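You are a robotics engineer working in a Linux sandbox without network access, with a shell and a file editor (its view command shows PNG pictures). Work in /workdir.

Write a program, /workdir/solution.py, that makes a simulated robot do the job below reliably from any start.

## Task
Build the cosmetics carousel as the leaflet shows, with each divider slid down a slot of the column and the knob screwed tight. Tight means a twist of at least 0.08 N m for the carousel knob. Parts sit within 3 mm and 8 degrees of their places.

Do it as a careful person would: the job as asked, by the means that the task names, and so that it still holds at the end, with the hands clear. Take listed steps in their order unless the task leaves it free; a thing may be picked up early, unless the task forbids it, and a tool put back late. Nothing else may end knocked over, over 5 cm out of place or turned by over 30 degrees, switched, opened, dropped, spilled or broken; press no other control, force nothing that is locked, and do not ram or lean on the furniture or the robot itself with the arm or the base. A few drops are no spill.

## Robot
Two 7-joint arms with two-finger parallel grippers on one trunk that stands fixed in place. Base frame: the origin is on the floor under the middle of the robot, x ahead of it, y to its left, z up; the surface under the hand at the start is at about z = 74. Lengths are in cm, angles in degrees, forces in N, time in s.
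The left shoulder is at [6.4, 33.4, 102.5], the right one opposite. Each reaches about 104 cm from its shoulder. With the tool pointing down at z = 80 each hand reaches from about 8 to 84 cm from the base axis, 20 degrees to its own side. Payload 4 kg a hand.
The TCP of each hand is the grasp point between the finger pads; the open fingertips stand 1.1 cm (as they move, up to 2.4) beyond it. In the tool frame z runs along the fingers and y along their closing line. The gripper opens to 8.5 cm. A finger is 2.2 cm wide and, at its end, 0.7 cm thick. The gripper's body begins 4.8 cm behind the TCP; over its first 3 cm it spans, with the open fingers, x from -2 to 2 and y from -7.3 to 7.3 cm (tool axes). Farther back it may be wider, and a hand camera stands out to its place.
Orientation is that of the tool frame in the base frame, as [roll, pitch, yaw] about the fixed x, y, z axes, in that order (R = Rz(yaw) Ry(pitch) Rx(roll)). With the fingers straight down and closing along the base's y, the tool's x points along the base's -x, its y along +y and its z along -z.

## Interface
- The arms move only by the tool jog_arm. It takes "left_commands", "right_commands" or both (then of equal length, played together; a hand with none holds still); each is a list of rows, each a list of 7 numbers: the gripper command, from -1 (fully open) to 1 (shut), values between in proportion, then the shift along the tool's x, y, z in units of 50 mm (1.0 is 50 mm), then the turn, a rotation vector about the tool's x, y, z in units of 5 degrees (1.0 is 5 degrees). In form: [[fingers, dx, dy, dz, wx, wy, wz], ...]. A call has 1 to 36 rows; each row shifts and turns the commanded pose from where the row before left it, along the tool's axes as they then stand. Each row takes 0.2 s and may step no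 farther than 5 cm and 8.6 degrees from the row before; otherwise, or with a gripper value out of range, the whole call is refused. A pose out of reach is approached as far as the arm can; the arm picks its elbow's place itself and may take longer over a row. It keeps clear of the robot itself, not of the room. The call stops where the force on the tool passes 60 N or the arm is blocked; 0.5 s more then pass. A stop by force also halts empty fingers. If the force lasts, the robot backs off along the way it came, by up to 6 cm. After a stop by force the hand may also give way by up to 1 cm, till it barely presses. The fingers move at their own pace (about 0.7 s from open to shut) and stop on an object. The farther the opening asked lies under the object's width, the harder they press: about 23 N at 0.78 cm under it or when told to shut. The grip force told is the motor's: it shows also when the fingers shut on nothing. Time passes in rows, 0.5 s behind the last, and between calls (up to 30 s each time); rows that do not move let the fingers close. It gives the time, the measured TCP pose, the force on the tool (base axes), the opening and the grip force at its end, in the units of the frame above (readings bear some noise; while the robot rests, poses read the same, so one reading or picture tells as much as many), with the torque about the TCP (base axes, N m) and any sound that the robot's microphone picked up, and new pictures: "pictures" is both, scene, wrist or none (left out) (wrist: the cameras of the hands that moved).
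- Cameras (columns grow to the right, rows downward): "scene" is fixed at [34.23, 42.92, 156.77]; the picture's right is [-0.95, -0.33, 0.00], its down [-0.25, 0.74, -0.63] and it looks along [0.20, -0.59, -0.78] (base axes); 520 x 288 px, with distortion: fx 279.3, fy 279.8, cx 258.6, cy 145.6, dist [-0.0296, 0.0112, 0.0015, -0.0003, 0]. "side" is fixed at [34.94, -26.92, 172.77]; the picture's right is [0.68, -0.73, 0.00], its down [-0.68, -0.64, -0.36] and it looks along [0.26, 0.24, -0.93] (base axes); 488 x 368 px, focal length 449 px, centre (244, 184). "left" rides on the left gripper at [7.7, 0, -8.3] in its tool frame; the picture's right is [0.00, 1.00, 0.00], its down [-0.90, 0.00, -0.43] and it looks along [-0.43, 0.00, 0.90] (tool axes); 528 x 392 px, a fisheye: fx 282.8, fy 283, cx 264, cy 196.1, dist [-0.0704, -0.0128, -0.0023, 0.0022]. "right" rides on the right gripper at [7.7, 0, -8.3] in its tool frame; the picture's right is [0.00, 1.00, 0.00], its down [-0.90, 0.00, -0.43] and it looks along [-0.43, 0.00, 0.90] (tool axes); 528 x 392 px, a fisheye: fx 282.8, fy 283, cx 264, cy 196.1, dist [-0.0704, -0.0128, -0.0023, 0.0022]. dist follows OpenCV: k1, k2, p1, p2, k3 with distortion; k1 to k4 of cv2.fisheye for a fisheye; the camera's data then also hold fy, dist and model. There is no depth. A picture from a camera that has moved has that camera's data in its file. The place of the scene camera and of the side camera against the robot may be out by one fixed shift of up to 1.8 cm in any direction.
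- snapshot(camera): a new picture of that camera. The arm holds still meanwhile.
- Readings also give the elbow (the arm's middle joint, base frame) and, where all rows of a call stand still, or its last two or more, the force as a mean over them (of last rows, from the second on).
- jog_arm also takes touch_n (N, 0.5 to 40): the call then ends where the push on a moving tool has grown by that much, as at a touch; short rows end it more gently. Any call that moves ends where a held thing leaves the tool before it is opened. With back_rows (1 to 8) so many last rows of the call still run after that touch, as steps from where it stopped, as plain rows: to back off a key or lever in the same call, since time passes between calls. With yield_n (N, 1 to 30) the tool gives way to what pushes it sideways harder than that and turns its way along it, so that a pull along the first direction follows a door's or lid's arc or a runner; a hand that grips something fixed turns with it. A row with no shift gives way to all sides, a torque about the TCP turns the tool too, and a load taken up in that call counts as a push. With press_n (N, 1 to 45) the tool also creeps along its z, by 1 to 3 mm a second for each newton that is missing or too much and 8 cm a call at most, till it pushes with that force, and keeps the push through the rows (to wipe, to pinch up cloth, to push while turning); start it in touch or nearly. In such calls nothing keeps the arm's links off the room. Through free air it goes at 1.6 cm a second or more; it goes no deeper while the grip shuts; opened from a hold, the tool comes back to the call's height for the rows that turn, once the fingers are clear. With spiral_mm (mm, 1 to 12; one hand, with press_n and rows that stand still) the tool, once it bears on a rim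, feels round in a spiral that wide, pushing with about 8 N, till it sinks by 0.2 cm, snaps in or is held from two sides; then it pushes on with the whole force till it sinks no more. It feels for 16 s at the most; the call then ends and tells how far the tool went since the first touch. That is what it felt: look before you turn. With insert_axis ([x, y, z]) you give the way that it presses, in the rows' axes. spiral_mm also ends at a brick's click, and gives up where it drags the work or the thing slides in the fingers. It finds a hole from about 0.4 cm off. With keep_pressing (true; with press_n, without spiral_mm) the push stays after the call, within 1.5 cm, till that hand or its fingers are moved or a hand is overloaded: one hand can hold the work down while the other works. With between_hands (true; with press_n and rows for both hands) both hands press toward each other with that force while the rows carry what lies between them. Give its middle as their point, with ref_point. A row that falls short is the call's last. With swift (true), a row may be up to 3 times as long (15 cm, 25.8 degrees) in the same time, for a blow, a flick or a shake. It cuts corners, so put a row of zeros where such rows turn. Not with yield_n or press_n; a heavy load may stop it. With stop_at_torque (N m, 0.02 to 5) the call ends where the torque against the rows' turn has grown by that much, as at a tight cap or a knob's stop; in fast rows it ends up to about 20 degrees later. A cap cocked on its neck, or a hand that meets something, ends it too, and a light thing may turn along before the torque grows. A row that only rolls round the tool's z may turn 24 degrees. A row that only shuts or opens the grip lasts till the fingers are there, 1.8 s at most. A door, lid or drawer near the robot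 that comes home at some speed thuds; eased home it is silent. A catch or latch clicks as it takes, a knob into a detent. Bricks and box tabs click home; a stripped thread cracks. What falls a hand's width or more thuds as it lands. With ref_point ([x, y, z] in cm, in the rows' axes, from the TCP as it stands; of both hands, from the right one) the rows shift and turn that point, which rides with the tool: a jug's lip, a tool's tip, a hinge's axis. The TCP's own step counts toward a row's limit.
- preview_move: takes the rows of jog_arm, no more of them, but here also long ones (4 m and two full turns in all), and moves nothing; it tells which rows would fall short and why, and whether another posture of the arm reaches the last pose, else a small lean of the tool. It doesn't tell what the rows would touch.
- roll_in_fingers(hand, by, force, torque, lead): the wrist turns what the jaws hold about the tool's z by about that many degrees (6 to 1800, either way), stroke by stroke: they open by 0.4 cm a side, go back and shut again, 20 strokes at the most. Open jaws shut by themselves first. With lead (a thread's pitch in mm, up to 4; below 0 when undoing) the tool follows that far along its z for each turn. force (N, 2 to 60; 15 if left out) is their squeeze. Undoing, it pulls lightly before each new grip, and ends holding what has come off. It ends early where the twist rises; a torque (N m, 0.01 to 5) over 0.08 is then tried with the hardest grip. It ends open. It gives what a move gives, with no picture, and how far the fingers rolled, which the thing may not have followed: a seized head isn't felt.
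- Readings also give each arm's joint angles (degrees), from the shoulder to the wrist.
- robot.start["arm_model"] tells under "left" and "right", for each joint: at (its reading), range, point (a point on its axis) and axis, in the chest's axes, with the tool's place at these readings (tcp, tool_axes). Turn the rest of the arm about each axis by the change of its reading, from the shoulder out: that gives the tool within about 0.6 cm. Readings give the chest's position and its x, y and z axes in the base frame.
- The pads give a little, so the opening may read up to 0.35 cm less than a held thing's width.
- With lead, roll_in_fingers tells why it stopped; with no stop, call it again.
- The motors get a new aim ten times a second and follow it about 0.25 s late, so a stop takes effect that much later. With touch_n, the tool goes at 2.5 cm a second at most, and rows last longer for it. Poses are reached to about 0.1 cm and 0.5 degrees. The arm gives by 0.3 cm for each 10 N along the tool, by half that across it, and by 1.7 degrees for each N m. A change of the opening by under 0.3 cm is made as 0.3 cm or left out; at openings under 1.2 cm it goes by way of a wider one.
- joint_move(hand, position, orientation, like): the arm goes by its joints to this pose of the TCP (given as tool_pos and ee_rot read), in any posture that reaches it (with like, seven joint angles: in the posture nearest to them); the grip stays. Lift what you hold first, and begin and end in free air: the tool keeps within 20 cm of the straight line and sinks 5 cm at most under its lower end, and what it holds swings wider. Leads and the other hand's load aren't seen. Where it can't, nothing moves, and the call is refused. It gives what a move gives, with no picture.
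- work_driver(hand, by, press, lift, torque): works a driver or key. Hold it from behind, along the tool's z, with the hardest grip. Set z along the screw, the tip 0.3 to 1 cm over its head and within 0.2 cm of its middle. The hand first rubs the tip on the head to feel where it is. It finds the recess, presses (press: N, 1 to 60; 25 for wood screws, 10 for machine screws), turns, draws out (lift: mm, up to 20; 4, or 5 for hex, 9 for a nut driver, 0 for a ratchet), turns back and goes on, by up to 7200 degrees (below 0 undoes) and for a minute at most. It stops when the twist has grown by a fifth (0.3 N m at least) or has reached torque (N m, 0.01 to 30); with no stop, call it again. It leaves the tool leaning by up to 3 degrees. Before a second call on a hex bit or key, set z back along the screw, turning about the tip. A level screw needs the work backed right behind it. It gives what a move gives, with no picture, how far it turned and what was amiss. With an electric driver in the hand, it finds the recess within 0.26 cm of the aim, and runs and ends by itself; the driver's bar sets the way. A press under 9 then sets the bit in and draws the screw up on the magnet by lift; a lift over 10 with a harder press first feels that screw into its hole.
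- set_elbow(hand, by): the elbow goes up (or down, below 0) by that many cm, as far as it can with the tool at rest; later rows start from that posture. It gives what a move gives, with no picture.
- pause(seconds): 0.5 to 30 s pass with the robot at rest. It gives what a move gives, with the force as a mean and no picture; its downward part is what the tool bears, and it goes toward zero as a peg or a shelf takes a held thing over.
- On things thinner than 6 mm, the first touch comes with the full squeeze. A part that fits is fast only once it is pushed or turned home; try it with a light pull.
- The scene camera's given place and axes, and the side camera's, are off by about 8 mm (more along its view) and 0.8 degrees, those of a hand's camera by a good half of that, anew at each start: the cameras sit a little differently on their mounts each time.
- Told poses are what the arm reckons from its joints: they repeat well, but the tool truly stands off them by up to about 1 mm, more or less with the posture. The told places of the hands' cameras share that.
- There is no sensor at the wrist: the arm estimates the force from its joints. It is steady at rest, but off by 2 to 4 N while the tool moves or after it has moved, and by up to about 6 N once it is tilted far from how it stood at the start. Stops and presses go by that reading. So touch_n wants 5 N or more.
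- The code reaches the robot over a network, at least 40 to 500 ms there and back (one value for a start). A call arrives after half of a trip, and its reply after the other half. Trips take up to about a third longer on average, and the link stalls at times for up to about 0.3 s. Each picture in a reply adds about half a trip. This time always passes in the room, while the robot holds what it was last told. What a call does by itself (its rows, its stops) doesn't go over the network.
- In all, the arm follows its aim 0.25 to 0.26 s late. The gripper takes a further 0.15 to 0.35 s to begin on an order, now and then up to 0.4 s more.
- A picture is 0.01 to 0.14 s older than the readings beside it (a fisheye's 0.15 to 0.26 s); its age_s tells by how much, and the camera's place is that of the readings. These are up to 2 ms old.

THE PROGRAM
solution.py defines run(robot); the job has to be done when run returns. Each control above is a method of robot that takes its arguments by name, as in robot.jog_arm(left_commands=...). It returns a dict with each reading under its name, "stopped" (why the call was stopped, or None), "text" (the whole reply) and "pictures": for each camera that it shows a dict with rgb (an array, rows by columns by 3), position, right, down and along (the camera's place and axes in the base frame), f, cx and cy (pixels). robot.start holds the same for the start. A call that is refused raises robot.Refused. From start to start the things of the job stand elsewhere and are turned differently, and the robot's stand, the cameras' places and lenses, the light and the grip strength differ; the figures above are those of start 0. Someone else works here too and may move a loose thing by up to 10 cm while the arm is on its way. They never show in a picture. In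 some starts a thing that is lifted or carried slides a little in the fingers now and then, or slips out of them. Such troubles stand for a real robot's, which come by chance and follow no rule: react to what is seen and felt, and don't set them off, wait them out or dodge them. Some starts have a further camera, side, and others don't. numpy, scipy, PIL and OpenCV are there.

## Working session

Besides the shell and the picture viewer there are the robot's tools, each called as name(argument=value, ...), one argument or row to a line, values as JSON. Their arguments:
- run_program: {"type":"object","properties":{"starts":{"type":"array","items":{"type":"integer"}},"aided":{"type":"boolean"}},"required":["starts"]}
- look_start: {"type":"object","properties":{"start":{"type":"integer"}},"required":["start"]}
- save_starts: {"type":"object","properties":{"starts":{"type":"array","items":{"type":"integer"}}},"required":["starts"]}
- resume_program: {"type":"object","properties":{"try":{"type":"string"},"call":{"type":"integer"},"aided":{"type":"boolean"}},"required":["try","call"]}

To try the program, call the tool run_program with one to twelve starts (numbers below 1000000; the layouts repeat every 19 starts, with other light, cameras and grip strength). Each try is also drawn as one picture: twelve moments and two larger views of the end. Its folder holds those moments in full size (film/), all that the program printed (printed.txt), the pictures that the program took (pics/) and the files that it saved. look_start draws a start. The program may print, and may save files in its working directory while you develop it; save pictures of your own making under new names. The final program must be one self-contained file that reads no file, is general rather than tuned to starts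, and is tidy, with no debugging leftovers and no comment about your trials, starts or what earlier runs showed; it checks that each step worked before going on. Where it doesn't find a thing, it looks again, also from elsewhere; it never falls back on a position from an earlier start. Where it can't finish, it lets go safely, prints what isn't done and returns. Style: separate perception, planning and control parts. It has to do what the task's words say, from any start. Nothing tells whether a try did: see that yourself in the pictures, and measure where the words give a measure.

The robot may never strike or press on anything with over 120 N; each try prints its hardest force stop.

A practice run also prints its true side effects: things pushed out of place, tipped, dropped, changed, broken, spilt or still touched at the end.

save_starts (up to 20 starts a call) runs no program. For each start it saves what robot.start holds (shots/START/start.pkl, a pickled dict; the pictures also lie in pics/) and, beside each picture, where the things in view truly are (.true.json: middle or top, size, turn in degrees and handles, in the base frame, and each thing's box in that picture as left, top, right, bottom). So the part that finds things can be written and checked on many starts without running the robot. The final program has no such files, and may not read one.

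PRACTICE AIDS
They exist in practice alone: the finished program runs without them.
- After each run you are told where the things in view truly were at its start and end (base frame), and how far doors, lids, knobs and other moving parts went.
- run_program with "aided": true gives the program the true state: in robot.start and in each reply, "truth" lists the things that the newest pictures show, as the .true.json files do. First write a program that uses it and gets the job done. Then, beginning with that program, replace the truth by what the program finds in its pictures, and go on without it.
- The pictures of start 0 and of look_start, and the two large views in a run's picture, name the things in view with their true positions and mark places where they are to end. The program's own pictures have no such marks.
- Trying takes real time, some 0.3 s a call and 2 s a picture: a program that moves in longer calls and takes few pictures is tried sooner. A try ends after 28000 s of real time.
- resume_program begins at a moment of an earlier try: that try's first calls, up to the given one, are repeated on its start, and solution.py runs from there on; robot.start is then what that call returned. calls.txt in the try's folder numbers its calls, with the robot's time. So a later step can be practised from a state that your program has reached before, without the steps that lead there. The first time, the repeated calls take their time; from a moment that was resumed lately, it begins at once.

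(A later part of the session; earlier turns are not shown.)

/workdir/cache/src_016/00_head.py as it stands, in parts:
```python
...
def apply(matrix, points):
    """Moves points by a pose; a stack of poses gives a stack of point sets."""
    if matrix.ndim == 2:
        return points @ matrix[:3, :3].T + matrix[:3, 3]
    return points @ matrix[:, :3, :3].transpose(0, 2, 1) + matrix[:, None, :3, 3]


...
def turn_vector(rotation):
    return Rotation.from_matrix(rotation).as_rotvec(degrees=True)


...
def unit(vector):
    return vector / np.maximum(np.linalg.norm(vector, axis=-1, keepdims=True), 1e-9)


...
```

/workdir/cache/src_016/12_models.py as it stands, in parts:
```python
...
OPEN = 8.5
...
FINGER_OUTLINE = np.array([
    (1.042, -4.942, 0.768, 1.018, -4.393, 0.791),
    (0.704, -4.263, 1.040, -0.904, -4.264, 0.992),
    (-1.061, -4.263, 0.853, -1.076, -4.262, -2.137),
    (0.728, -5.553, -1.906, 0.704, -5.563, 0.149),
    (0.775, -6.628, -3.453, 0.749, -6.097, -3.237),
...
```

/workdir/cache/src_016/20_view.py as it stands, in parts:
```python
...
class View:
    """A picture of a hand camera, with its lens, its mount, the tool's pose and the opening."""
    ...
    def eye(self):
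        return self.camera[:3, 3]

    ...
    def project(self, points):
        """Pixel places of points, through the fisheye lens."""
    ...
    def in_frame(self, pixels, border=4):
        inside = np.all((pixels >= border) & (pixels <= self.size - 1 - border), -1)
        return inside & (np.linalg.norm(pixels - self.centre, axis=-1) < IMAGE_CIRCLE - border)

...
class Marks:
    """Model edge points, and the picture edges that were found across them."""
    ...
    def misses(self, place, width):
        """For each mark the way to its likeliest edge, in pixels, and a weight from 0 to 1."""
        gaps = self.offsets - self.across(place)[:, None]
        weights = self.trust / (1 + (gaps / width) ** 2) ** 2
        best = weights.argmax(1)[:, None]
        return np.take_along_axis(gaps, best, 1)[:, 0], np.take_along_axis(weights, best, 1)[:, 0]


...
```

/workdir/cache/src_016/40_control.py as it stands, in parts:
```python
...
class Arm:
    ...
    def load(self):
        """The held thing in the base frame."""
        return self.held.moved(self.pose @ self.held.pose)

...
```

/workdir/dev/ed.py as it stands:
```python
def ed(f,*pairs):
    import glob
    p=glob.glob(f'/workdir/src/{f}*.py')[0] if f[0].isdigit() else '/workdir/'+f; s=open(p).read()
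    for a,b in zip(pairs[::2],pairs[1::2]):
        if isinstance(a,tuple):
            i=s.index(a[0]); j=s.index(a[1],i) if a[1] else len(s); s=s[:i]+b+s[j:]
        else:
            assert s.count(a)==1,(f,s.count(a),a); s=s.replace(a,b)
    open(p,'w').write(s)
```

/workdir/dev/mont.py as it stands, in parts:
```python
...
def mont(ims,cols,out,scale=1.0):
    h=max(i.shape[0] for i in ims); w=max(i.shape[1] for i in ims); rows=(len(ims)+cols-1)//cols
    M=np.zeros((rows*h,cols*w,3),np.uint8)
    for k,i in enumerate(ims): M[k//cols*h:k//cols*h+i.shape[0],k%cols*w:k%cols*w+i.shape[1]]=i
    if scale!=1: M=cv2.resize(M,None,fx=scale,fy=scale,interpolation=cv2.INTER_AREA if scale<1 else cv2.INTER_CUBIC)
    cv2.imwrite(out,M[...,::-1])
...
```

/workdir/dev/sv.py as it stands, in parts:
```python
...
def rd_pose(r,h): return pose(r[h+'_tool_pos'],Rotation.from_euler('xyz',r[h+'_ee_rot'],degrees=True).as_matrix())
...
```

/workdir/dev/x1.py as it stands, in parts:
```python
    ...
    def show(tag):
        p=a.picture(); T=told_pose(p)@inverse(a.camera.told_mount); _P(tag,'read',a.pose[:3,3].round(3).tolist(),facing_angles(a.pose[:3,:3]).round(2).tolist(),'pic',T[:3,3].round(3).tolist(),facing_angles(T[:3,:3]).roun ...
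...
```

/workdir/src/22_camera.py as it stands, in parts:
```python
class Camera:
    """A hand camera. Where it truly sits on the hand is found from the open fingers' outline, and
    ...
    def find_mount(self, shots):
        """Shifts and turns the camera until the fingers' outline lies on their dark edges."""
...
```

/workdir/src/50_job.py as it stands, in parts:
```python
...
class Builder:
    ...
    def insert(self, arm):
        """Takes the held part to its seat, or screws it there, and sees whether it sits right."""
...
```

```bash
cd /workdir/dev; head -20 rl.py; cat > u5.py <<'E'
from up import *
import time
ends = np.concatenate([FINGER_OUTLINE[:, ::-1], FINGER_OUTLINE * [1, -1, 1]]); pts=np.linspace(ends[:, 0], ends[:, 1], 8).reshape(-1, 3); tg=np.tile(unit(ends[:, 1] - ends[:, 0]), (8, 1))
R=[]; t0=time.process_time()
for n in sorted(int(os.path.basename(p)) for p in glob.glob('/workdir/shots/*')):
    st=pickle.load(open(f'/workdir/shots/{n}/start.pkl','rb'))
    for h in ('left','right'):
        c=Camera(st['pictures'][h],rd_pose(st,h)); c.find_mount([c.first_shot])
        v=View(c.first_shot[0],c.mount,np.eye(4),OPEN); m=Marks(v,np.eye(4),pts,tg,2.5,True); q=m.misses(np.eye(4),0.7)[1].mean()
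        A=c.told_mount[:3,:3]; nom=np.array([7.7,0,-8.3])
        R.append((n,h[0],q,(c.told_mount[:3,3]-nom)@A,(c.mount[:3,3]-c.told_mount[:3,3])@A,turn_vector(c.mount[:3,:3]@A.T)))
print('time per',(time.process_time()-t0)/len(R))
D=np.array([r[4] for r in R]); T=np.array([r[3] for r in R]); W=np.array([r[5] for r in R])
print('d std',D.std(0).round(2),'max',np.abs(D).max(0).round(2),'rot std',W.std(0).round(2),'max',np.abs(W).max(0).round(2),'true-nominal max',np.abs(D+T).max(0).round(2))
print('q pct',np.percentile([r[2] for r in R],[0,2,10,50,90]).round(2))
for r in sorted(R,key=lambda r:r[2])[:8]+sorted(R,key=lambda r:-np.linalg.norm(r[4]))[:8]: print(r[0],r[1],round(r[2],2),r[3].round(2),r[4].round(2),r[5].round(2))
E
timeout 560 python3 u5.py
```

```text
# read recorder logs
from sv import *
def calls(run):
    f=open(f'/workdir/runs/{run}/log.pkl','rb'); out=[]
    while True:
        try: out.append(pickle.load(f))
        except Exception: return out
def run_views(run):
    C=calls(run); st=C[0][2]; cams={}; V={}; last=st; n=0
    snaps=[]
    for nm,k,r in C[1:]:
        if nm=='snapshot': snaps.append((k['camera'],r,last))
        elif not isinstance(r,str) and 't' in r: last=r
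    last=st
    for h in('left','right'):
        P=[(st['pictures'][h],rd_pose(st,h))]+[(r['pictures'][h],rd_pose(l,h)) for c,r,l in snaps[:6] if c==h]
        c=cams[h]=Camera(*P[0]); c.find_mount(P); c.find_grey(P[:2]); c.pics=P
    for nm,k,r in C[1:]:
        if isinstance(r,str): continue
        if nm=='snapshot':
time per 0.2566895769673913
d std [0.26 0.28 0.56] max [0.75 0.81 2.25] rot std [0.27 0.27 0.28] max [0.86 0.74 0.69] true-nominal max [0.79 0.63 1.6 ]
q pct [0.42 0.53 0.64 0.79 0.84]
1023 l 0.42 [ 0.04  0.01 -0.  ] [ 0.06 -0.16  1.47] [-0.34 -0.07  0.  ]
1064 r 0.5 [-0.01  0.02  0.03] [-0.21  0.29  1.57] [ 0.14 -0.24  0.21]
1071 r 0.5 [0.01 0.01 0.02] [-0.18 -0.62  0.44] [ 0.43 -0.25 -0.01]
1062 r 0.52 [-0.03 -0.    0.05] [ 0.13 -0.49  0.39] [ 0.01  0.1  -0.02]
1076 l 0.52 [-0.02  0.02 -0.01] [-0.41 -0.52  0.4 ] [0.08 0.63 0.14]
116 l 0.52 [-0.    0.01  0.01] [0.21 0.08 0.97] [-0.38 -0.02 -0.42]
1019 r 0.53 [0.01 0.01 0.06] [-0.01 -0.29  0.54] [ 0.37 -0.1   0.26]
111 l 0.54 [0.01 0.04 0.  ] [ 0.15 -0.33  0.58] [-0.2   0.16  0.01]
111 r 0.72 [-0.01  0.01  1.14] [ 0.03  0.12 -2.25] [-0.19  0.35 -0.22]
1084 r 0.86 [-0.   -0.01  0.84] [-0.22  0.17 -1.96] [ 0.09 -0.04  0.  ]
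1064 r 0.5 [-0.01  0.02  0.03] [-0.21  0.29  1.57] [ 0.14 -0.24  0.21]
1023 l 0.42 [ 0.04  0.01 -0.  ] [ 0.06 -0.16  1.47] [-0.34 -0.07  0.  ]
1054 r 0.82 [-0.01  0.02  0.22] [-0.08 -0.41 -1.35] [-0.58 -0.14 -0.34]
1048 r 0.78 [-0.01  0.02  0.17] [-0.2   0.47 -1.29] [-0.07 -0.05  0.12]
1069 l 0.62 [-0.02  0.03  0.  ] [0.12 0.58 1.24] [-0.4   0.09  0.18]
1072 l 0.76 [-0.06 -0.   -0.02] [0.37 0.63 1.11] [-0.17  0.08 -0.26]
```

```bash
cd /workdir/dev; cat > u6.py <<'E'
from up import *
ends = np.concatenate([FINGER_OUTLINE[:, ::-1], FINGER_OUTLINE * [1, -1, 1]]); pts=np.linspace(ends[:, 0], ends[:, 1], 8).reshape(-1, 3)
ims=[]
for n,h in ((1023,'left'),(1064,'right'),(111,'right'),(1084,'right')):
    st=pickle.load(open(f'/workdir/shots/{n}/start.pkl','rb'))
    c=Camera(st['pictures'][h],rd_pose(st,h)); c.find_mount([c.first_shot])
    v=View(c.first_shot[0],c.mount,np.eye(4),OPEN); ims.append(show(v,pts,700,r=210,c=(264,260),gamma=.5))
mont(ims,2,'/workdir/v/a.png')
E
python3 u6.py; sed -n 20,75p ../src/12_models.py
```

```text
BORE = 0.45
FOOT = Turned([(0, -7), (7, -7), (7, -5.7), (6.7, -5.4), (0.4, -5.4), (0.4, 6.8), (0.3, 7),
               (0, 7)], "dark", 0.5)
BEARING = ring(2.62, (-0.45, -0.13, 0.17, 0.45), "steel", 0.25)
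LARGE_DISH = dish(8.52, 2.2)
COLUMN = Drawn([slotted_outline(), Turned.circle(BORE, 0, 0.2)[:, :2]], 9.0, "cream", 0.4)
DIVIDER = Plate([(-3.4, -0.2), (3.05, -0.2), (3.05, -0.45), (3.38, -0.45), (3.38, 0.45),
                 (3.05, 0.45), (3.05, 0.2), (-3.4, 0.2)], 8.8, 0.56, "pink", 0.4)
SMALL_DISH = dish(5.22, 1.5)
WASHER = ring(1.39, (-0.2, 0.2), "dark", 0.2)
KNOB = Turned([(BORE, -1.5), (0.9, -1.5), (0.9, -0.1), (1.4, 0.22), (1.4, 1.2), (1.1, 1.5),
               (0, 1.5), (0, 0), (BORE, 0)], "gold", 0.15)
ROD_TIP = Turned([(0, -1.5), (0.4, -1.5), (0.4, 1.32), (0.3, 1.5), (0, 1.5)], "steel", 0.1,
                 rings=[(0.4, 0.22), (0.4, 1.32), (0.3, 1.5)])
BOARD = Drawn([rectangle(27, 78)], 0.9, "wood", 0.9, 0.1)
HOLDER = Drawn([rectangle(5.4, 2.4), rectangle(5.2, 0.6)], 1.9, "wood", 1.0)
LEAFLET = Drawn([[(-9.65, -13.25), (9.65, -13.25), (0, 13.25)]], 41.5, "paper", 1.2, 0.1)

DIVIDERS = [f"divider {number}" for number in (1, 2, 3, 4)]
# The parts in the leaflet's order, each with the height of its middle in the carousel.
PARTS = {"foot": (FOOT, 7.0), "bearing": (BEARING, 2.05), "large dish": (LARGE_DISH, 3.6),
         "column": (COLUMN, 7.4), **dict.fromkeys(DIVIDERS, (DIVIDER, 7.3)),
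         "small dish": (SMALL_DISH, 12.65), "washer": (WASHER, 12.5), "knob": (KNOB, 14.25)}
# The parts by which the carousel can be found, and the heights of its level surfaces.
GUIDES = ("foot", "large dish", "column", "small dish")
FLOORS = {"foot": 1.6, "large dish": 2.9, "small dish": 12.3}
SLOT_RADIUS = 4.4
SPINS, QUARTERS = spins(range(0, 360, 15)), spins(range(0, 360, 90))

OPEN = 8.5
PADS = 1.2 * UP
TOOL_LENGTH = 31.0
# Straight stretches of one open finger's outline, as pairs of ends in the tool frame.
FINGER_OUTLINE = np.array([
    (1.042, -4.942, 0.768, 1.018, -4.393, 0.791),
    (0.704, -4.263, 1.040, -0.904, -4.264, 0.992),
    (-1.061, -4.263, 0.853, -1.076, -4.262, -2.137),
    (0.728, -5.553, -1.906, 0.704, -5.563, 0.149),
    (0.775, -6.628, -3.453, 0.749, -6.097, -3.237),
    (1.223, -7.058, -6.261, 1.219, -7.306, -4.375),
    (1.698, -3.130, -4.749, 1.724, -2.271, -5.757),
    (1.747, -3.354, -6.272, 1.722, -3.903, -5.632),
    (1.069, -1.130, -4.932, 1.039, -0.643, -4.940),
    (1.057, -0.408, -5.034, 1.045, -0.017, -5.126),
    (-1.024, -6.109, -4.077, -1.142, -6.019, -5.302),
    (1.236, -7.106, -3.642, 1.238, -6.685, -3.526),
]).reshape(-1, 2, 3)


def finger_tip(width):
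    """How far the finger tips stand beyond the TCP at an opening."""
    return float(np.sqrt(5.706 ** 2 - (width / 2 - 0.5) ** 2) - 3.25)
```

View /workdir/v/a.png

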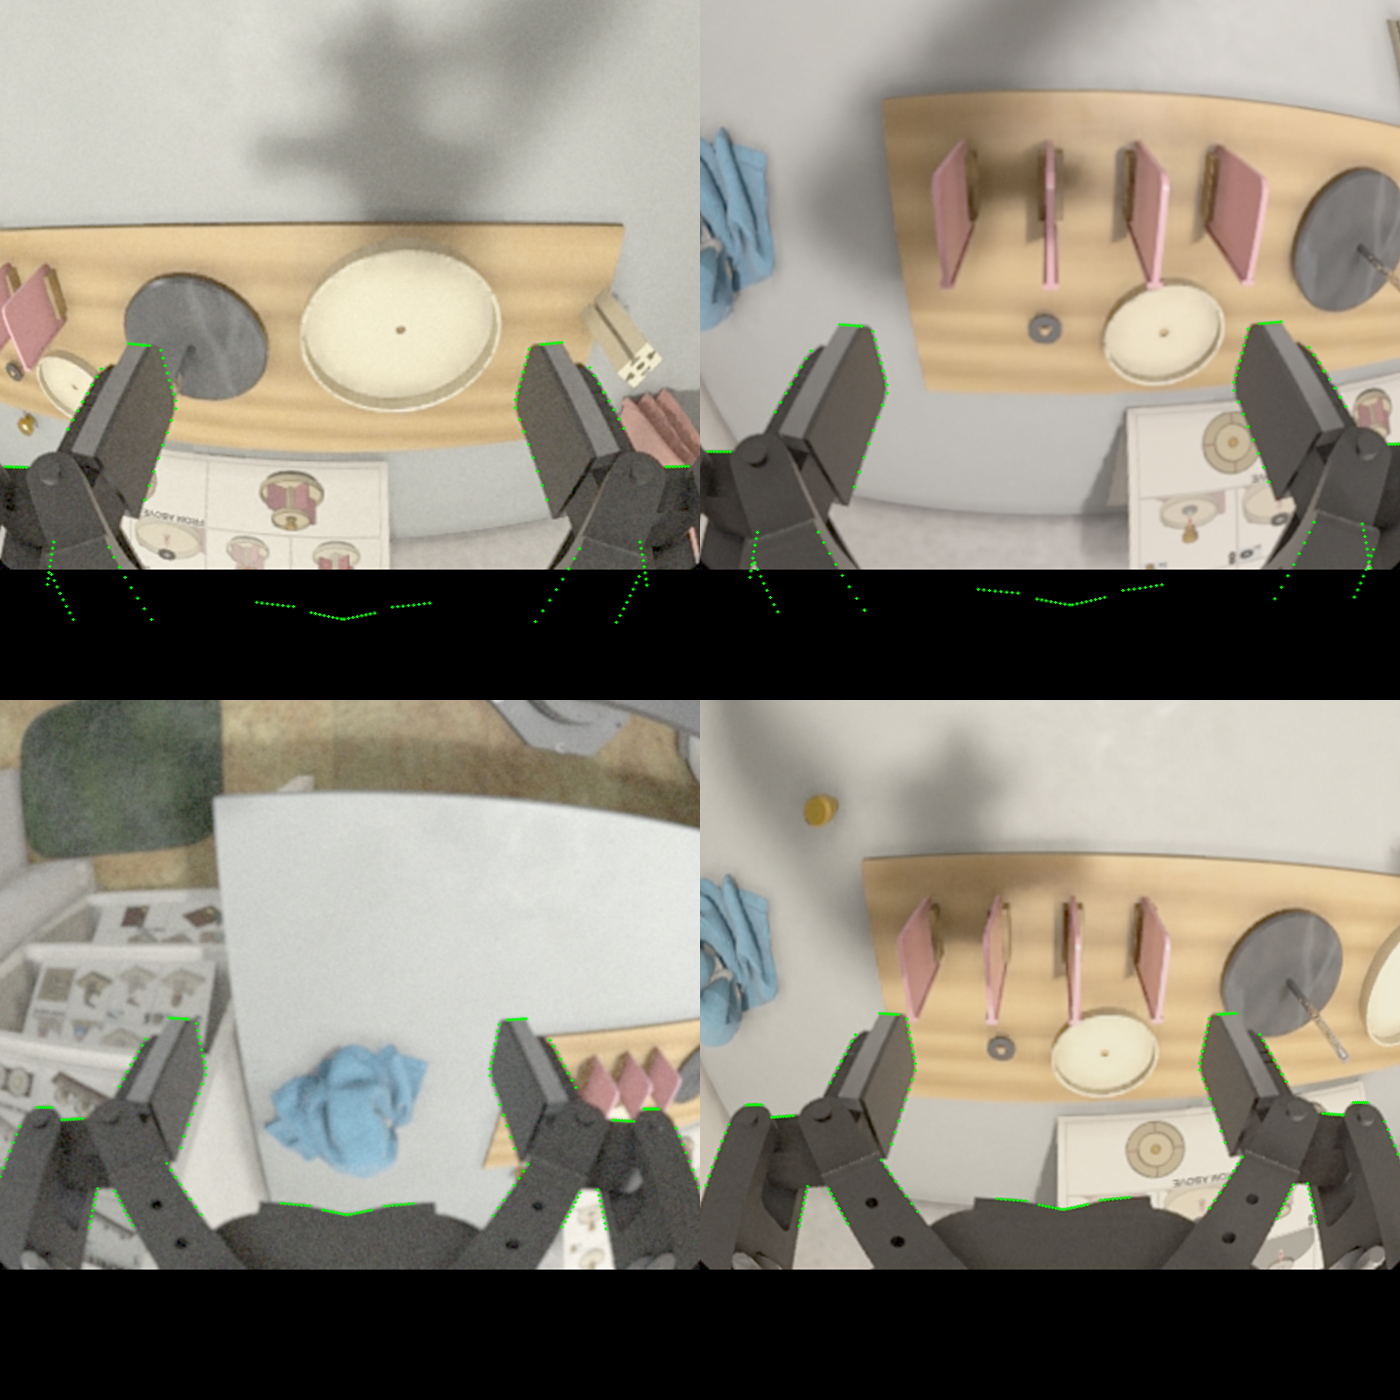

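```bash
cd /workdir; python3 - <<'E'
import sys; sys.path.insert(0,'dev')
from ed import ed
ed('22', """            marks = [Marks(view, place, points, tangents, reach, rising=True) for view in views]
""", """            seen = views[0].in_frame(views[0].project(apply(place, points)), reach + 2)
            marks = [Marks(view, place, points[seen], tangents[seen], reach, rising=True)
                     for view in views]
""")
E
cd dev; python3 u2.py | sed 's/told \[[^]]*\]//g'; cd ..; cat runs/017_start101/printed.txt; cat runs/017_start101/calls.txt | tail -60 | cut -c1-200
```

```text
100 l  d [-0.29 -0.43  0.28] rot [-0.16 -0.09  0.02] | r  d [ 0.43  0.06 -0.18] rot [ 0.18  0.4  -0.08]
102 l  d [-0.14 -0.69  0.09] rot [ 0.41  0.04 -0.16] | r  d [-0.17 -0.27 -0.26] rot [ 0.18 -0.13  0.08]
104 l  d [-0.13 -0.1  -0.22] rot [-0.25  0.23 -0.52] | r  d [ 0.58  0.12 -0.34] rot [-0.23 -0.12 -0.21]
105 l  d [ 0.02 -0.25  0.17] rot [-0.13  0.11 -0.24] | r  d [-0.02 -0.33  0.03] rot [-0.05 -0.41  0.2 ]
106 l  d [0.39 0.32 0.02] rot [-0.24  0.12 -0.13] | r  d [0.35 0.16 0.31] rot [-0.17  0.21 -0.02]
108 l  d [ 0.22 -0.27 -0.58] rot [-0.04  0.15 -0.31] | r  d [-0.16  0.45  0.03] rot [ 0.04 -0.72  0.54]
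109 l  d [ 0.55 -0.1  -1.11] rot [-0.09  0.02 -0.15] | r  d [ 0.07 -0.09 -0.56] rot [-0.01 -0.09 -0.17]
114 l  d [ 0.25  0.04 -0.09] rot [-0.5   0.03 -0.15] | r  d [-0.16 -0.09  0.53] rot [-0.12 -0.24  0.38]
115 l  d [ 0.04  0.15 -0.51] rot [ 0.01 -0.15  0.06] | r  d [ 0.42 -0.15 -0.48] rot [-0.07  0.24 -0.2 ]
117 l  d [ 0.25  0.1  -0.05] rot [-0.28 -0.23  0.1 ] | r  d [ 0.06  0.24 -0.52] rot [ 0.12 -0.12 -0.25]
101 l  d [ 0.42 -0.01 -0.72] rot [-0.66  0.43  0.48] | r  d [-0.45 -0.17 -0.19] rot [ 0.03 -0.08  0.05]
103 l  d [-0.13  0.31 -0.13] rot [ 0.39  0.36 -0.32] | r  d [-0.03 -0.35 -0.88] rot [-0.49  0.15 -0.26]
107 l  d [-0.99  0.1   0.19] rot [ 0.04 -0.74  0.41] | r  d [-0.04 -0.04  0.37] rot [-0.54 -0.39  0.32]
110 l  d [ 0.08  0.06 -0.17] rot [-0.27 -0.32  0.29] | r  d [-0.6   0.11  0.4 ] rot [ 0.37  0.19 -0.46]
111 l  d [0.05 0.14 0.67] rot [-0.21  0.12 -0.04] | r  d [ 0.85  0.02 -2.09] rot [-0.28  0.39 -0.23]
112 l  d [-0.12 -0.6   0.02] rot [ 0.11 -0.11 -0.02] | r  d [ 0.53  0.22 -1.13] rot [-0.01 -0.18 -0.34]
113 l  d [-0.59 -0.07  0.54] rot [ 0.06 -0.02  0.07] | r  d [-0.34 -0.13 -0.52] rot [-0.5  -0.24 -0.23]
116 l  d [-0.5   0.2   0.84] rot [-0.41  0.02 -0.47] | r  d [-0.52 -0.05 -0.45] rot [-0.09 -0.21 -0.16]
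118 l  d [ 0.59  0.16 -0.82] rot [-0.52 -0.19 -0.16] | r  d [ 0.97  0.22 -0.77] rot [-0.04 -0.78  0.06]cat: runs/017_start101/printed.txt: No such file or directory
cat: runs/017_start101/calls.txt: No such file or directory
```

```bash
cd /workdir; cat src/32_plan.py; cat dev/u4.py
```

```text
# How a shape is pinched, in its own frame: the point between the pads, the closing line, the width
# there, the least height of the finger tips, and from how far over its seat it is let go (None for
# a pinch that can't seat it).
Pinch = collections.namedtuple("Pinch", "anchor axis width floor drop")
# Where a part is to go: its possible poses with a cost for each, how far above them it sets out,
# and whether that is its seat in the carousel.
Goal = collections.namedtuple("Goal", "places costs rise final")
# A grip: the arm, its tool pose, the part's pose in the tool frame, the pinch, and its goal.
Plan = collections.namedtuple("Plan", "arm tool hold pinch goal")

ANY = -np.inf


def both_ways(*pinches):
    return [pinch._replace(axis=sign * pinch.axis) for pinch in pinches for sign in (1, -1)]


PINCHES = {
    FOOT: [Pinch((0, 0, 5.2), Y, 0.8, ANY, 0.0)],
    BEARING: [Pinch((0, 0, 0), Y, 5.1, -0.55, 0.3)],
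    LARGE_DISH: both_ways(Pinch((8.33, 0, 0), X, 0.3, -0.5, 0.15)),
    COLUMN: [Pinch((0, 0, 3.2), Y, 3.6, ANY, 0.1), Pinch((0, 0, 1.0), Y, 3.6, ANY, 0.2)],
    DIVIDER: both_ways(
        Pinch((0.5, 0, 3.15), Y, 0.4, ANY, 0.1), Pinch((0, 0, 3.6), X, 6.8, ANY, 4.4),
        Pinch((-2.4, 0, 3.3), Y, 0.4, ANY, None), Pinch((-2.4, 0, 0), Y, 0.4, ANY, None),
        Pinch((2.9, 0, 0), Y, 0.85, ANY, None), Pinch((0, 0, 1.0), X, 6.8, ANY, None)),
    SMALL_DISH: both_ways(Pinch((5.05, 0, 0), X, 0.3, -0.17, 0.15)),
    WASHER: [Pinch((0, 0, 0), Y, 2.7, -0.4, 0.35)],
    KNOB: [Pinch((0, 0, 0.6), Y, 2.8, ANY, 0.25)],
}
# The turns that lay a shape on its side, about the line along which it is then pinched.
LYING = {COLUMN: 90 * Y, KNOB: 90 * Y, DIVIDER: 90 * X}
FLIP = pose(rotation=turn(180 * X))
LEANS = np.array([pose(rotation=turn(lean * Y))
                  for lean in (-45, -36, -25, -12, 0, 12, 24, 35, 45, 55, 63)])
PAD_HALF = 1.1
WORST = 40.0  # the highest cost at which a grip is still tried


def opening_for(pinch):
    return min(pinch.width + 2.2, OPEN)


def tip_corners(*widths):
    """The corners of both finger tips at each of the openings, in the tool frame."""
    return np.array([(x, side * (width / 2 + y), finger_tip(width)) for width in widths
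                     for x, y, side in grid((-PAD_HALF, PAD_HALF), (0, 0.72), (-1, 1))])


def bites(thing, tools, width):
    """For tool poses: whether both pads get a hold on a thing."""
    depths = finger_tip(width) - np.arange(0.1, 2 * PAD_HALF, 0.2)
    pads = [grid(spread(1.0, 0.2), [side * max(width / 2 - 0.15, 0)], depths) for side in (1, -1)]
    return np.all([thing.distance(apply(tools, pad)).min(1) < 0.02 for pad in pads], axis=0)


def equivalents(thing):
    """The poses of a thing that look alike."""
    if thing.shape.round:
        tipped = spin(bearing_of(thing.axis)) @ turn(angle_between(thing.axis, UP) * Y)
        return pose(thing.position, tipped) @ SPINS
    turns = QUARTERS if thing.shape is COLUMN else QUARTERS[:1]
    return thing.pose @ np.concatenate([turns, turns @ FLIP])


def slant(tools):
    """A cost for tool poses that lean, most of all sideways or with the camera low."""
    x, y, z = np.degrees(np.arcsin(np.clip(np.moveaxis(tools[..., 2, :3], -1, 0), -1, 1)))
    return np.where(x > 0, x / 55, x / 30) ** 2 + (y / 12) ** 2 + np.maximum(z + 25, 0) ** 2 / 30


def detour(places, position):
    """A cost for carrying a part from a position to places."""
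    return 0.01 * np.linalg.norm(places[:, :3, 3] - position, axis=1)


class Planner:
    """Chooses grips, places and ways that the arms can reach and that keep clear of the scene.
    It shuns the tool poses that have failed."""

    def __init__(self, scene, arms):
        self.scene, self.arms, self.failed = scene, arms, []

    def room(self, tool, width, held=None, ignore=()):
        """The least gap that the hand, and what it holds, keep to the scene."""
        points, margins = hand_skin(round(width * 5) / 5)
        gap = (self.scene.distance(apply(tool, points), ignore) - margins).min()
        if held:
            gap = min(gap, self.scene.distance(apply(tool, held.skin()), ignore).min())
        return float(gap)

    def effort(self, arm, tools, rise):
        """The cost of working at tool poses, and up to some height over them."""
        cost = slant(tools) + (arm.reach.strain(tools) + arm.reach.strain(raised(tools, rise))) / 2
        return cost + sum(3.0 * alike(tools, tool) for tool in self.failed)

    # -------------------------------------------------------------------------------------- goals

    def free_spot(self, name, wish, radius):
        """A roomy place on the bare table in front of the board, near the wished one."""
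        scene = self.scene
        front = scene.things["board"].position[0] - BOARD.half[0]
        spots = grid(np.arange(front - 18, front - 3, 1.5), spread(42, 1.5), [scene.table])
        costs = 0.1 * np.linalg.norm(spots[:, :2] - wish, axis=1)
        for thing in scene.others(name):
            gaps = thing.distance(spots + min(thing.position[2] - scene.table, 3) * UP)
            costs += np.maximum(radius - 5 * (thing.shape is BOARD) - gaps, 0) ** 2 / 8
        for offset in (np.zeros(3), *(0.5 * radius * SPINS[::4, :3, 0])):
            costs += 1 - scene.bare(spots + offset)
        return spots[costs.argmin()]

    def free_places(self, thing, height):
        """Poses of any heading over the free table: midway for the foot, else to either side."""
        if thing.shape is FOOT:
            spots = [self.free_spot(thing.name, (46, 0), 15)]
        else:
            radius = thing.shape.half[0] + 10
            spots = [self.free_spot(thing.name, (54, y), radius) for y in (-24, 24)]
        return np.concatenate([pose(spot + height * UP) @ SPINS for spot in spots])

    def standing(self, thing):
        """The goal of setting a part upright on the free table."""
        places = self.free_places(thing, thing.shape.half[2])
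        return Goal(places, detour(places, thing.position), 4.0, False)

    def lying(self, thing):
        """The goal of laying a part on the free table, turned so that it can be stood up next; a
        divider, so that it can go from there into a free slot."""
        tipped = [pose(rotation=turn(sign * LYING[thing.shape])) for sign in (1, -1)]
        spots = self.free_places(thing, np.abs(tipped[0][2, :3]) @ thing.shape.half)
        places, costs = np.concatenate([spots @ tip for tip in tipped]), []
        flips, leans = [np.eye(4)] + [FLIP] * (thing.shape is not KNOB), ((0, 55), (180, -36))
        slots = self.scene.seats(thing.name) if thing.shape is DIVIDER else []
        for place in places:
            least = WORST / 2
            for flip, (back, lean), arm in itertools.product(flips, leans, self.arms):
                way = bearing_of(-(place @ flip)[:3, 2])
                tool = pose(place[:3, 3] + 2 * UP, facing(way + back, lean))
                cost = self.effort(arm, tool, 6)
                if len(slots):
                    cost += self.effort(arm, slots @ inverse(place @ flip) @ tool, 9).min()
                if cost < least and self.room(tool, 5, ignore=[thing.name]) > 0:
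                    least = cost
            costs.append(least)
        return Goal(places, np.array(costs) + detour(places, thing.position), 4.0, False)

    def aside(self, thing):
        """The goal of setting a part on the free table, tilted as it is."""
        tilt = pose(rotation=thing.pose[:3, :3])
        places = self.free_places(thing, -apply(tilt, thing.shape.skin)[:, 2].min()) @ tilt
        return Goal(places, detour(places, thing.position), 4.0, False)

    def seated(self, thing):
        """The goal of setting a part in its seat, from over the rod's tip or the column's top."""
        shape, height = PARTS[thing.name]
        entry = PARTS["column"][1] + COLUMN.half[2] if shape is DIVIDER else 2 * FOOT.half[2]
        return Goal(self.scene.seats(thing.name), 0.0, entry - height + shape.half[2], True)

    # -------------------------------------------------------------------------------------- grips

    def grasps(self, thing):
        """Yields the pinches of a thing, each with a pose of the thing and tool poses that make it.
        These are drawn back as far as the finger tips need to clear what the thing lies on."""
        for place, pinch in itertools.product(equivalents(thing), PINCHES[thing.shape]):
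            closing, anchor = rotate(place, pinch.axis), apply(place, np.array(pinch.anchor, float))
            if abs(closing[2]) > 0.8:
                continue
            down = unit(closing[2] * closing - UP)
            tools = (pose(anchor, np.column_stack([np.cross(closing, down), closing, down]))
                     @ LEANS @ pose((PAD_HALF - finger_tip(pinch.width)) * UP))
            backs = np.arange(0, 2, 0.02)[:, None] * -down
            tips = apply(tools, tip_corners(pinch.width, opening_for(pinch)))[:, :, None] + backs
            gaps = self.scene.distance(tips.reshape(-1, 3), [thing.name], 0.1)
            heights = tips[..., 2] - anchor[2] + pinch.anchor[2]
            clear = np.all((gaps.reshape(heights.shape) > 0.05) & (heights > pinch.floor), axis=1)
            tools = shifted(tools, backs[clear.argmax(1)])
            yield pinch, place, tools[clear.any(1) & bites(thing, tools, pinch.width)]

    def ends(self, arm, hold, pinch, goal):
        """The tool poses that put a held thing at a goal's places, and their costs."""
        drop = pinch.drop if goal.final else 0.15
        tools = raised(goal.places @ inverse(hold), drop)
        return tools, self.effort(arm, tools, goal.rise) + goal.costs + drop

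    def best_end(self, name, pinch, tools, costs):
        """Index and cost of the cheapest end pose at which the hand has room to let go."""
        for index in np.argsort(costs)[:12]:
            gaps = (self.room(tools[index], width, ignore=[name])
                    for width in (pinch.width, opening_for(pinch)))
            if costs[index] < np.inf and all(gap > -0.1 for gap in gaps):
                return index, costs[index]
        return None, np.inf

    def crowding(self, name, tool, pinch):
        """A cost for the lack of room round a grasp; infinite where the hand would touch."""
        opening = opening_for(pinch)
        if self.room(tool, opening) < -0.03 or self.room(tool, pinch.width, ignore=[name]) < -0.1:
            return np.inf
        least = min(self.room(raised(tool, rise), opening) for rise in (0.6, 2.5, 5))
        return 6 * max(0.6 - least, 0) if least > 0 else np.inf

    def transfer(self, thing, grasps, goal, limit, earlier):
        """The best of the grasps by which a thing can also be set at the goal, or None if all cost
        more than the limit. An earlier plan is kept unless another is clearly better."""
        options = []
        for (pinch, place, tools), arm in itertools.product(grasps, self.arms):
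            costs = 0.5 * self.effort(arm, tools, 6) + 0.005 * level_gap(arm.pose, place)
            if earlier and arm is earlier.arm:
                costs -= alike(tools, earlier.tool)
            for tool, cost in zip(tools[costs < limit], costs[costs < limit]):
                plan = Plan(arm, tool, inverse(tool) @ place, pinch, goal)
                askew = thing.shape is KNOB and angle_between(-plan.hold[:3, 2], UP) > 3
                if not (goal.final and (askew or pinch.drop is None)):
                    ends = self.ends(arm, plan.hold, pinch, goal)
                    options.append((cost + ends[1].min(), cost, plan, ends))
        best, least = None, limit
        for bound, cost, plan, ends in sorted(options, key=lambda option: option[0]):
            if bound >= least:
                break
            cost += self.crowding(thing.name, plan.tool, plan.pinch)
            if cost < least:
                cost += self.best_end(thing.name, plan.pinch, *ends)[1]
            if cost < least:
                best, least = plan, cost
        return best

    def next_move(self, name, earlier=None, regrips=0):
        """Plans a part's way to its seat; if no grip serves well for that, to a better rest. The
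        more often the part was set down already, the more awkward a grip is accepted."""
        thing = self.scene.things[name]
        rests = [self.standing] + [self.lying] * (thing.shape in LYING)
        if name in DIVIDERS and regrips % 3 < 2:
            rests.reverse()
        goals = [self.seated] * (name != "foot") + rests
        goals, grasps = [functools.lru_cache(goal) for goal in goals], list(self.grasps(thing))
        usual = 6 + 3 * regrips + 5 * (name in DIVIDERS)
        for limit, goal in itertools.product((usual, usual + 5, WORST), goals):
            plan = self.transfer(thing, grasps, goal(thing), limit, earlier)
            if plan:
                return plan
        aside = self.aside(thing)
        if any(level_gap(place, thing.pose) < 8 for place in aside.places):
            return None
        return self.transfer(thing, grasps, aside, WORST, earlier)

    def pulls(self, thing):
        """The level shifts along which a part is free to slide, first those into the open."""
        distance = functools.partial(self.scene.distance, ignore=[thing.name])
        skin = thing.skin() + 0.3 * UP
        around = thing.position + grid(spread(9, 1.5), spread(9, 1.5), [0.3, 2, 4, 7])
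        shifts = [shift for length in (4, 8) for shift in length * SPINS[::2, :3, 0]
                  if all(distance(skin + share * shift).min() > -0.1 for share in (0.3, 0.6, 1))]
        return sorted(shifts, key=lambda shift: np.mean(distance(around + shift) < 0.2))

    def tips_behind(self, thing, shift):
        """Places for the finger tips from which to push a part along a shift, the lowest first."""
        way, skin = unit(shift), thing.skin()
        ahead = skin[np.abs((skin - thing.position) @ np.cross(way, UP)) < 1.2]
        x, y, _ = thing.position + (((ahead - thing.position) @ way).min() - 1.6) * way
        return grid([x], [y], np.arange(self.scene.table + 0.25, ahead[:, 2].max() - 0.1, 0.3))

    def tips_on_top(self, thing):
        """Places for the finger tips at which to bear on a part, the most central first."""
        skin, offsets = thing.skin(), 0.3 * thing.shape.radius * grid((0, -1, 1), (0, -1, 1), [0])
        spots = thing.position + offsets[np.argsort(np.linalg.norm(offsets, axis=1))]
        unders = [skin[np.linalg.norm((skin - spot)[:, :2], axis=1) < 0.9, 2] for spot in spots]
        return [np.r_[spot[:2], under.max()] for spot, under in zip(spots, unders) if len(under)]

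    def drag(self, thing, attempt):
        """For a part that can't be gripped where it lies: an arm, the tool pose at which its shut
        fingers stand behind the part or, every other attempt, bear on it, and the level shift that
        takes the part into the open. Or None."""
        hands = [pose(rotation=facing(azimuth, lean)) @ pose(-finger_tip(0) * UP)
                 for azimuth, lean in grid(range(-90, 91, 45), (0, 25))]
        for push, shift in itertools.product((attempt % 2, 1 - attempt % 2), self.pulls(thing)):
            tips = self.tips_behind(thing, shift) if push else self.tips_on_top(thing)
            for tip, hand, arm in itertools.product(tips, hands, self.arms):
                way = np.array([pose(tip + step) @ hand for step in (0, shift / 2, shift, 4 * UP)])
                gaps = (self.room(stop, 0, ignore=[thing.name]) for stop in way)
                if self.effort(arm, way, 4).max() < 6 and all(gap > 0.1 for gap in gaps):
                    return arm, way[0], shift
        return None

    # -------------------------------------------------------------------------------------- views

    def vantages(self, arm, tool, points):
        """Yields tool poses, level with a given one, from which the camera sees points past the
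        hand and its load, the best first, each with its line of sight."""
        view = arm.camera.foresee(tool, arm.width if arm.held else arm.opening).holding(arm.held)
        shifts = grid(spread(15, 1.5), spread(15, 1.5), [0])
        seeming = (points - shifts[:, None]).reshape(-1, 3)
        seen = view.in_frame(view.project(seeming), 30) & ~view.behind_hand(seeming, 0.3)
        rays = points.mean(0) - shifts - view.eye
        tools = shifted(np.tile(tool, (len(shifts), 1, 1)), shifts)
        costs = (30 * (1 - seen.reshape(len(shifts), -1).mean(1)) + np.linalg.norm(rays, axis=1)
                 + 0.5 * np.linalg.norm(shifts, axis=1) + arm.reach.strain(tools))
        width = max(arm.width, arm.opening)
        for index in np.argsort(costs)[:200]:
            if costs[index] < np.inf and self.room(tools[index], width, arm.held) > 0.5:
                yield tools[index], rays[index]

    def peeks(self, arm, tool, thing):
        """Two tool poses from which to look at a thing under the hand: one from the side, and one
        close over a given pose."""
        low = raised(tool, 5)
        sight = thing.position - arm.camera.foresee(low, OPEN).eye
        for high, ray in self.vantages(arm, raised(tool, 9), thinned(thing.skin(), 24)):
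            if angle_between(ray, sight) > 16:
                return high, low
        return raised(tool, 8), low

    def sights(self, arm, tool, points):
        """Two vantages, level with a tool pose, that show points from different sides; the better
        one comes last."""
        vantages = self.vantages(arm, tool, points)
        best, sight = next(vantages, (tool, UP))
        seconds = (other for other, ray in vantages if angle_between(ray, sight) > 22)
        return [*itertools.islice(seconds, 1), best]

    def overlook(self, point):
        """An empty arm and a tool pose that show the table round a point from above, or None."""
        tools = np.array([
            at_height(pose(point - back * heading(way), facing(way, lean)), self.scene.table + z)
            for way in range(-90, 91, 30) for z in (21, 26)
            for lean, back in ((0, 0), (20, 6), (35, 13))])
        options = [(cost + 0.02 * level_gap(arm.pose, tool), arm, tool)
                   for arm in self.arms if not arm.held
                   for tool, cost in zip(tools, self.effort(arm, tools, 0))]
        for cost, arm, tool in sorted(options, key=lambda option: option[0]):
            if cost < 10 and self.room(tool, OPEN) > 2:
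                return arm, tool
        return None

    # --------------------------------------------------------------------------------------- ways

    def way_out(self, arm, least):
        """The lowest tool pose straight over the present one where hand and load are free."""
        tools = [raised(arm.pose, rise) for rise in np.arange(least, 17, 0.5)]
        free = (tool for tool in tools if self.room(tool, arm.width, arm.held) > 0.8)
        return next(free, tools[-1])

    def rest(self, arm):
        """A tool pose to the arm's own side that leaves the table to the other arm."""
        side = np.sign(arm.reach.shoulder[1])
        tools = [pose([x, side * y, self.scene.table + z], facing(0))
                 for x, y, z in ((44, 50, 27), (36, 62, 27), (46, 48, 36), (46, 38, 27))]
        return max(tools, key=lambda tool: min(self.room(tool, OPEN), 2.5))

    def ways(self, arm, goal):
        """Yields lists of waypoints to a tool pose: straight, then over ever greater heights."""
        def pulled_in(tool):
            inward = unit((arm.reach.shoulder - tool[:3, 3]) * [1, 1, 0])
            choices = [shifted(tool, pull * inward) for pull in (0, 3, 6, 10, 15, -5, -10)]
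            return next((choice for choice in choices if arm.reach.strain(choice) < 4), tool)

        def righted(tool):
            return pulled_in(pose(tool[:3, 3], facing(facing_angles(tool[:3, :3])[0])))

        yield [goal]
        start, shoulder = arm.pose, arm.reach.shoulder
        for rise in (0, 2, 4, 7, 10, 14, 18, 23):
            height = max(start[2, 3], goal[2, 3]) + rise
            first, last = (pulled_in(at_height(end, height)) for end in (start, goal))
            yield [first, last, goal]
            yield [first, righted(first), righted(last), last, goal]
            middle = (first[:3, 3] + last[:3, 3]) / 2 - shoulder
            easy = pose(shoulder + 48 * unit(middle * [1, 1, 0]), facing(bearing_of(middle)))
            yield [first, at_height(easy, height), last, goal]

    def route(self, arm, goal):
        """Waypoints to a tool pose, in reach and clear of the scene, or None."""
        width = arm.width if arm.held else max(arm.width, arm.opening)
        ends = [(end, self.room(end, width, arm.held)) for end in (arm.pose, goal)]
        best, least = None, 1.5
        for way in self.ways(arm, goal):
            way = [b for a, b in zip([arm.pose, *way], way) if b is goal or not alike(a, b, 0.3, 1)]
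            tools = np.array(arm.sweep(way, 2.0, 6.0))
            if np.isinf(arm.reach.strain(tools[2:])).any():
                continue
            lack = 0.0
            for tool in tools:
                wanted = min(2.0, *(gap + 0.15 * level_gap(tool, end) for end, gap in ends))
                gap = self.room(tool, width, arm.held)
                lack = max(lack, (wanted - gap) * (1 if gap > 0.3 else 5))
                if lack >= least:
                    break
            if lack < 0.15:
                return way
            if lack < least:
                best, least = way, lack
        return best


from rl import *
for r in sorted(glob.glob('/workdir/runs/0*/log.pkl'))[::1]:
    run=r.split('/')[-2]
    if run[:3] not in('010','011','013','014','015'): continue
    worst=[]; n=0; last=None
    for nm,k,x in calls(run)[1:]:
        if isinstance(x,str): continue
        n+=1
        if nm!='snapshot': continue
        T=x.get('truth',[]); col=[t for t in T if 'column' in t['name'] and 'centre' in t and abs(t['centre'][2]-81.4)<.15]
        if not col: continue
        c=col[0]; e=[]
        for t in T:
            if 'divider' in t['name'] and 'centre' in t and abs(t['centre'][2]-81.3)<.25 and np.hypot(*(np.array(t['centre'])-c['centre'])[:2])<5.2:
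                d=min(np.linalg.norm(np.array(t['centre'][:2])-c['centre'][:2]-4.4*heading(c['yaw']+q)[:2]) for q in(0,90,180,270))
                e.append((round(d,2),round(wrap(t['yaw']-c['yaw'],90)),round(t['tilt'],0)))
        if e: worst.append((max(e),n)); last=e if len(e)>=len(last or []) else last
    if worst: print(run,'worst',max(worst),'last',' '.join('%.2f/%d/%d'%x for x in last))
```

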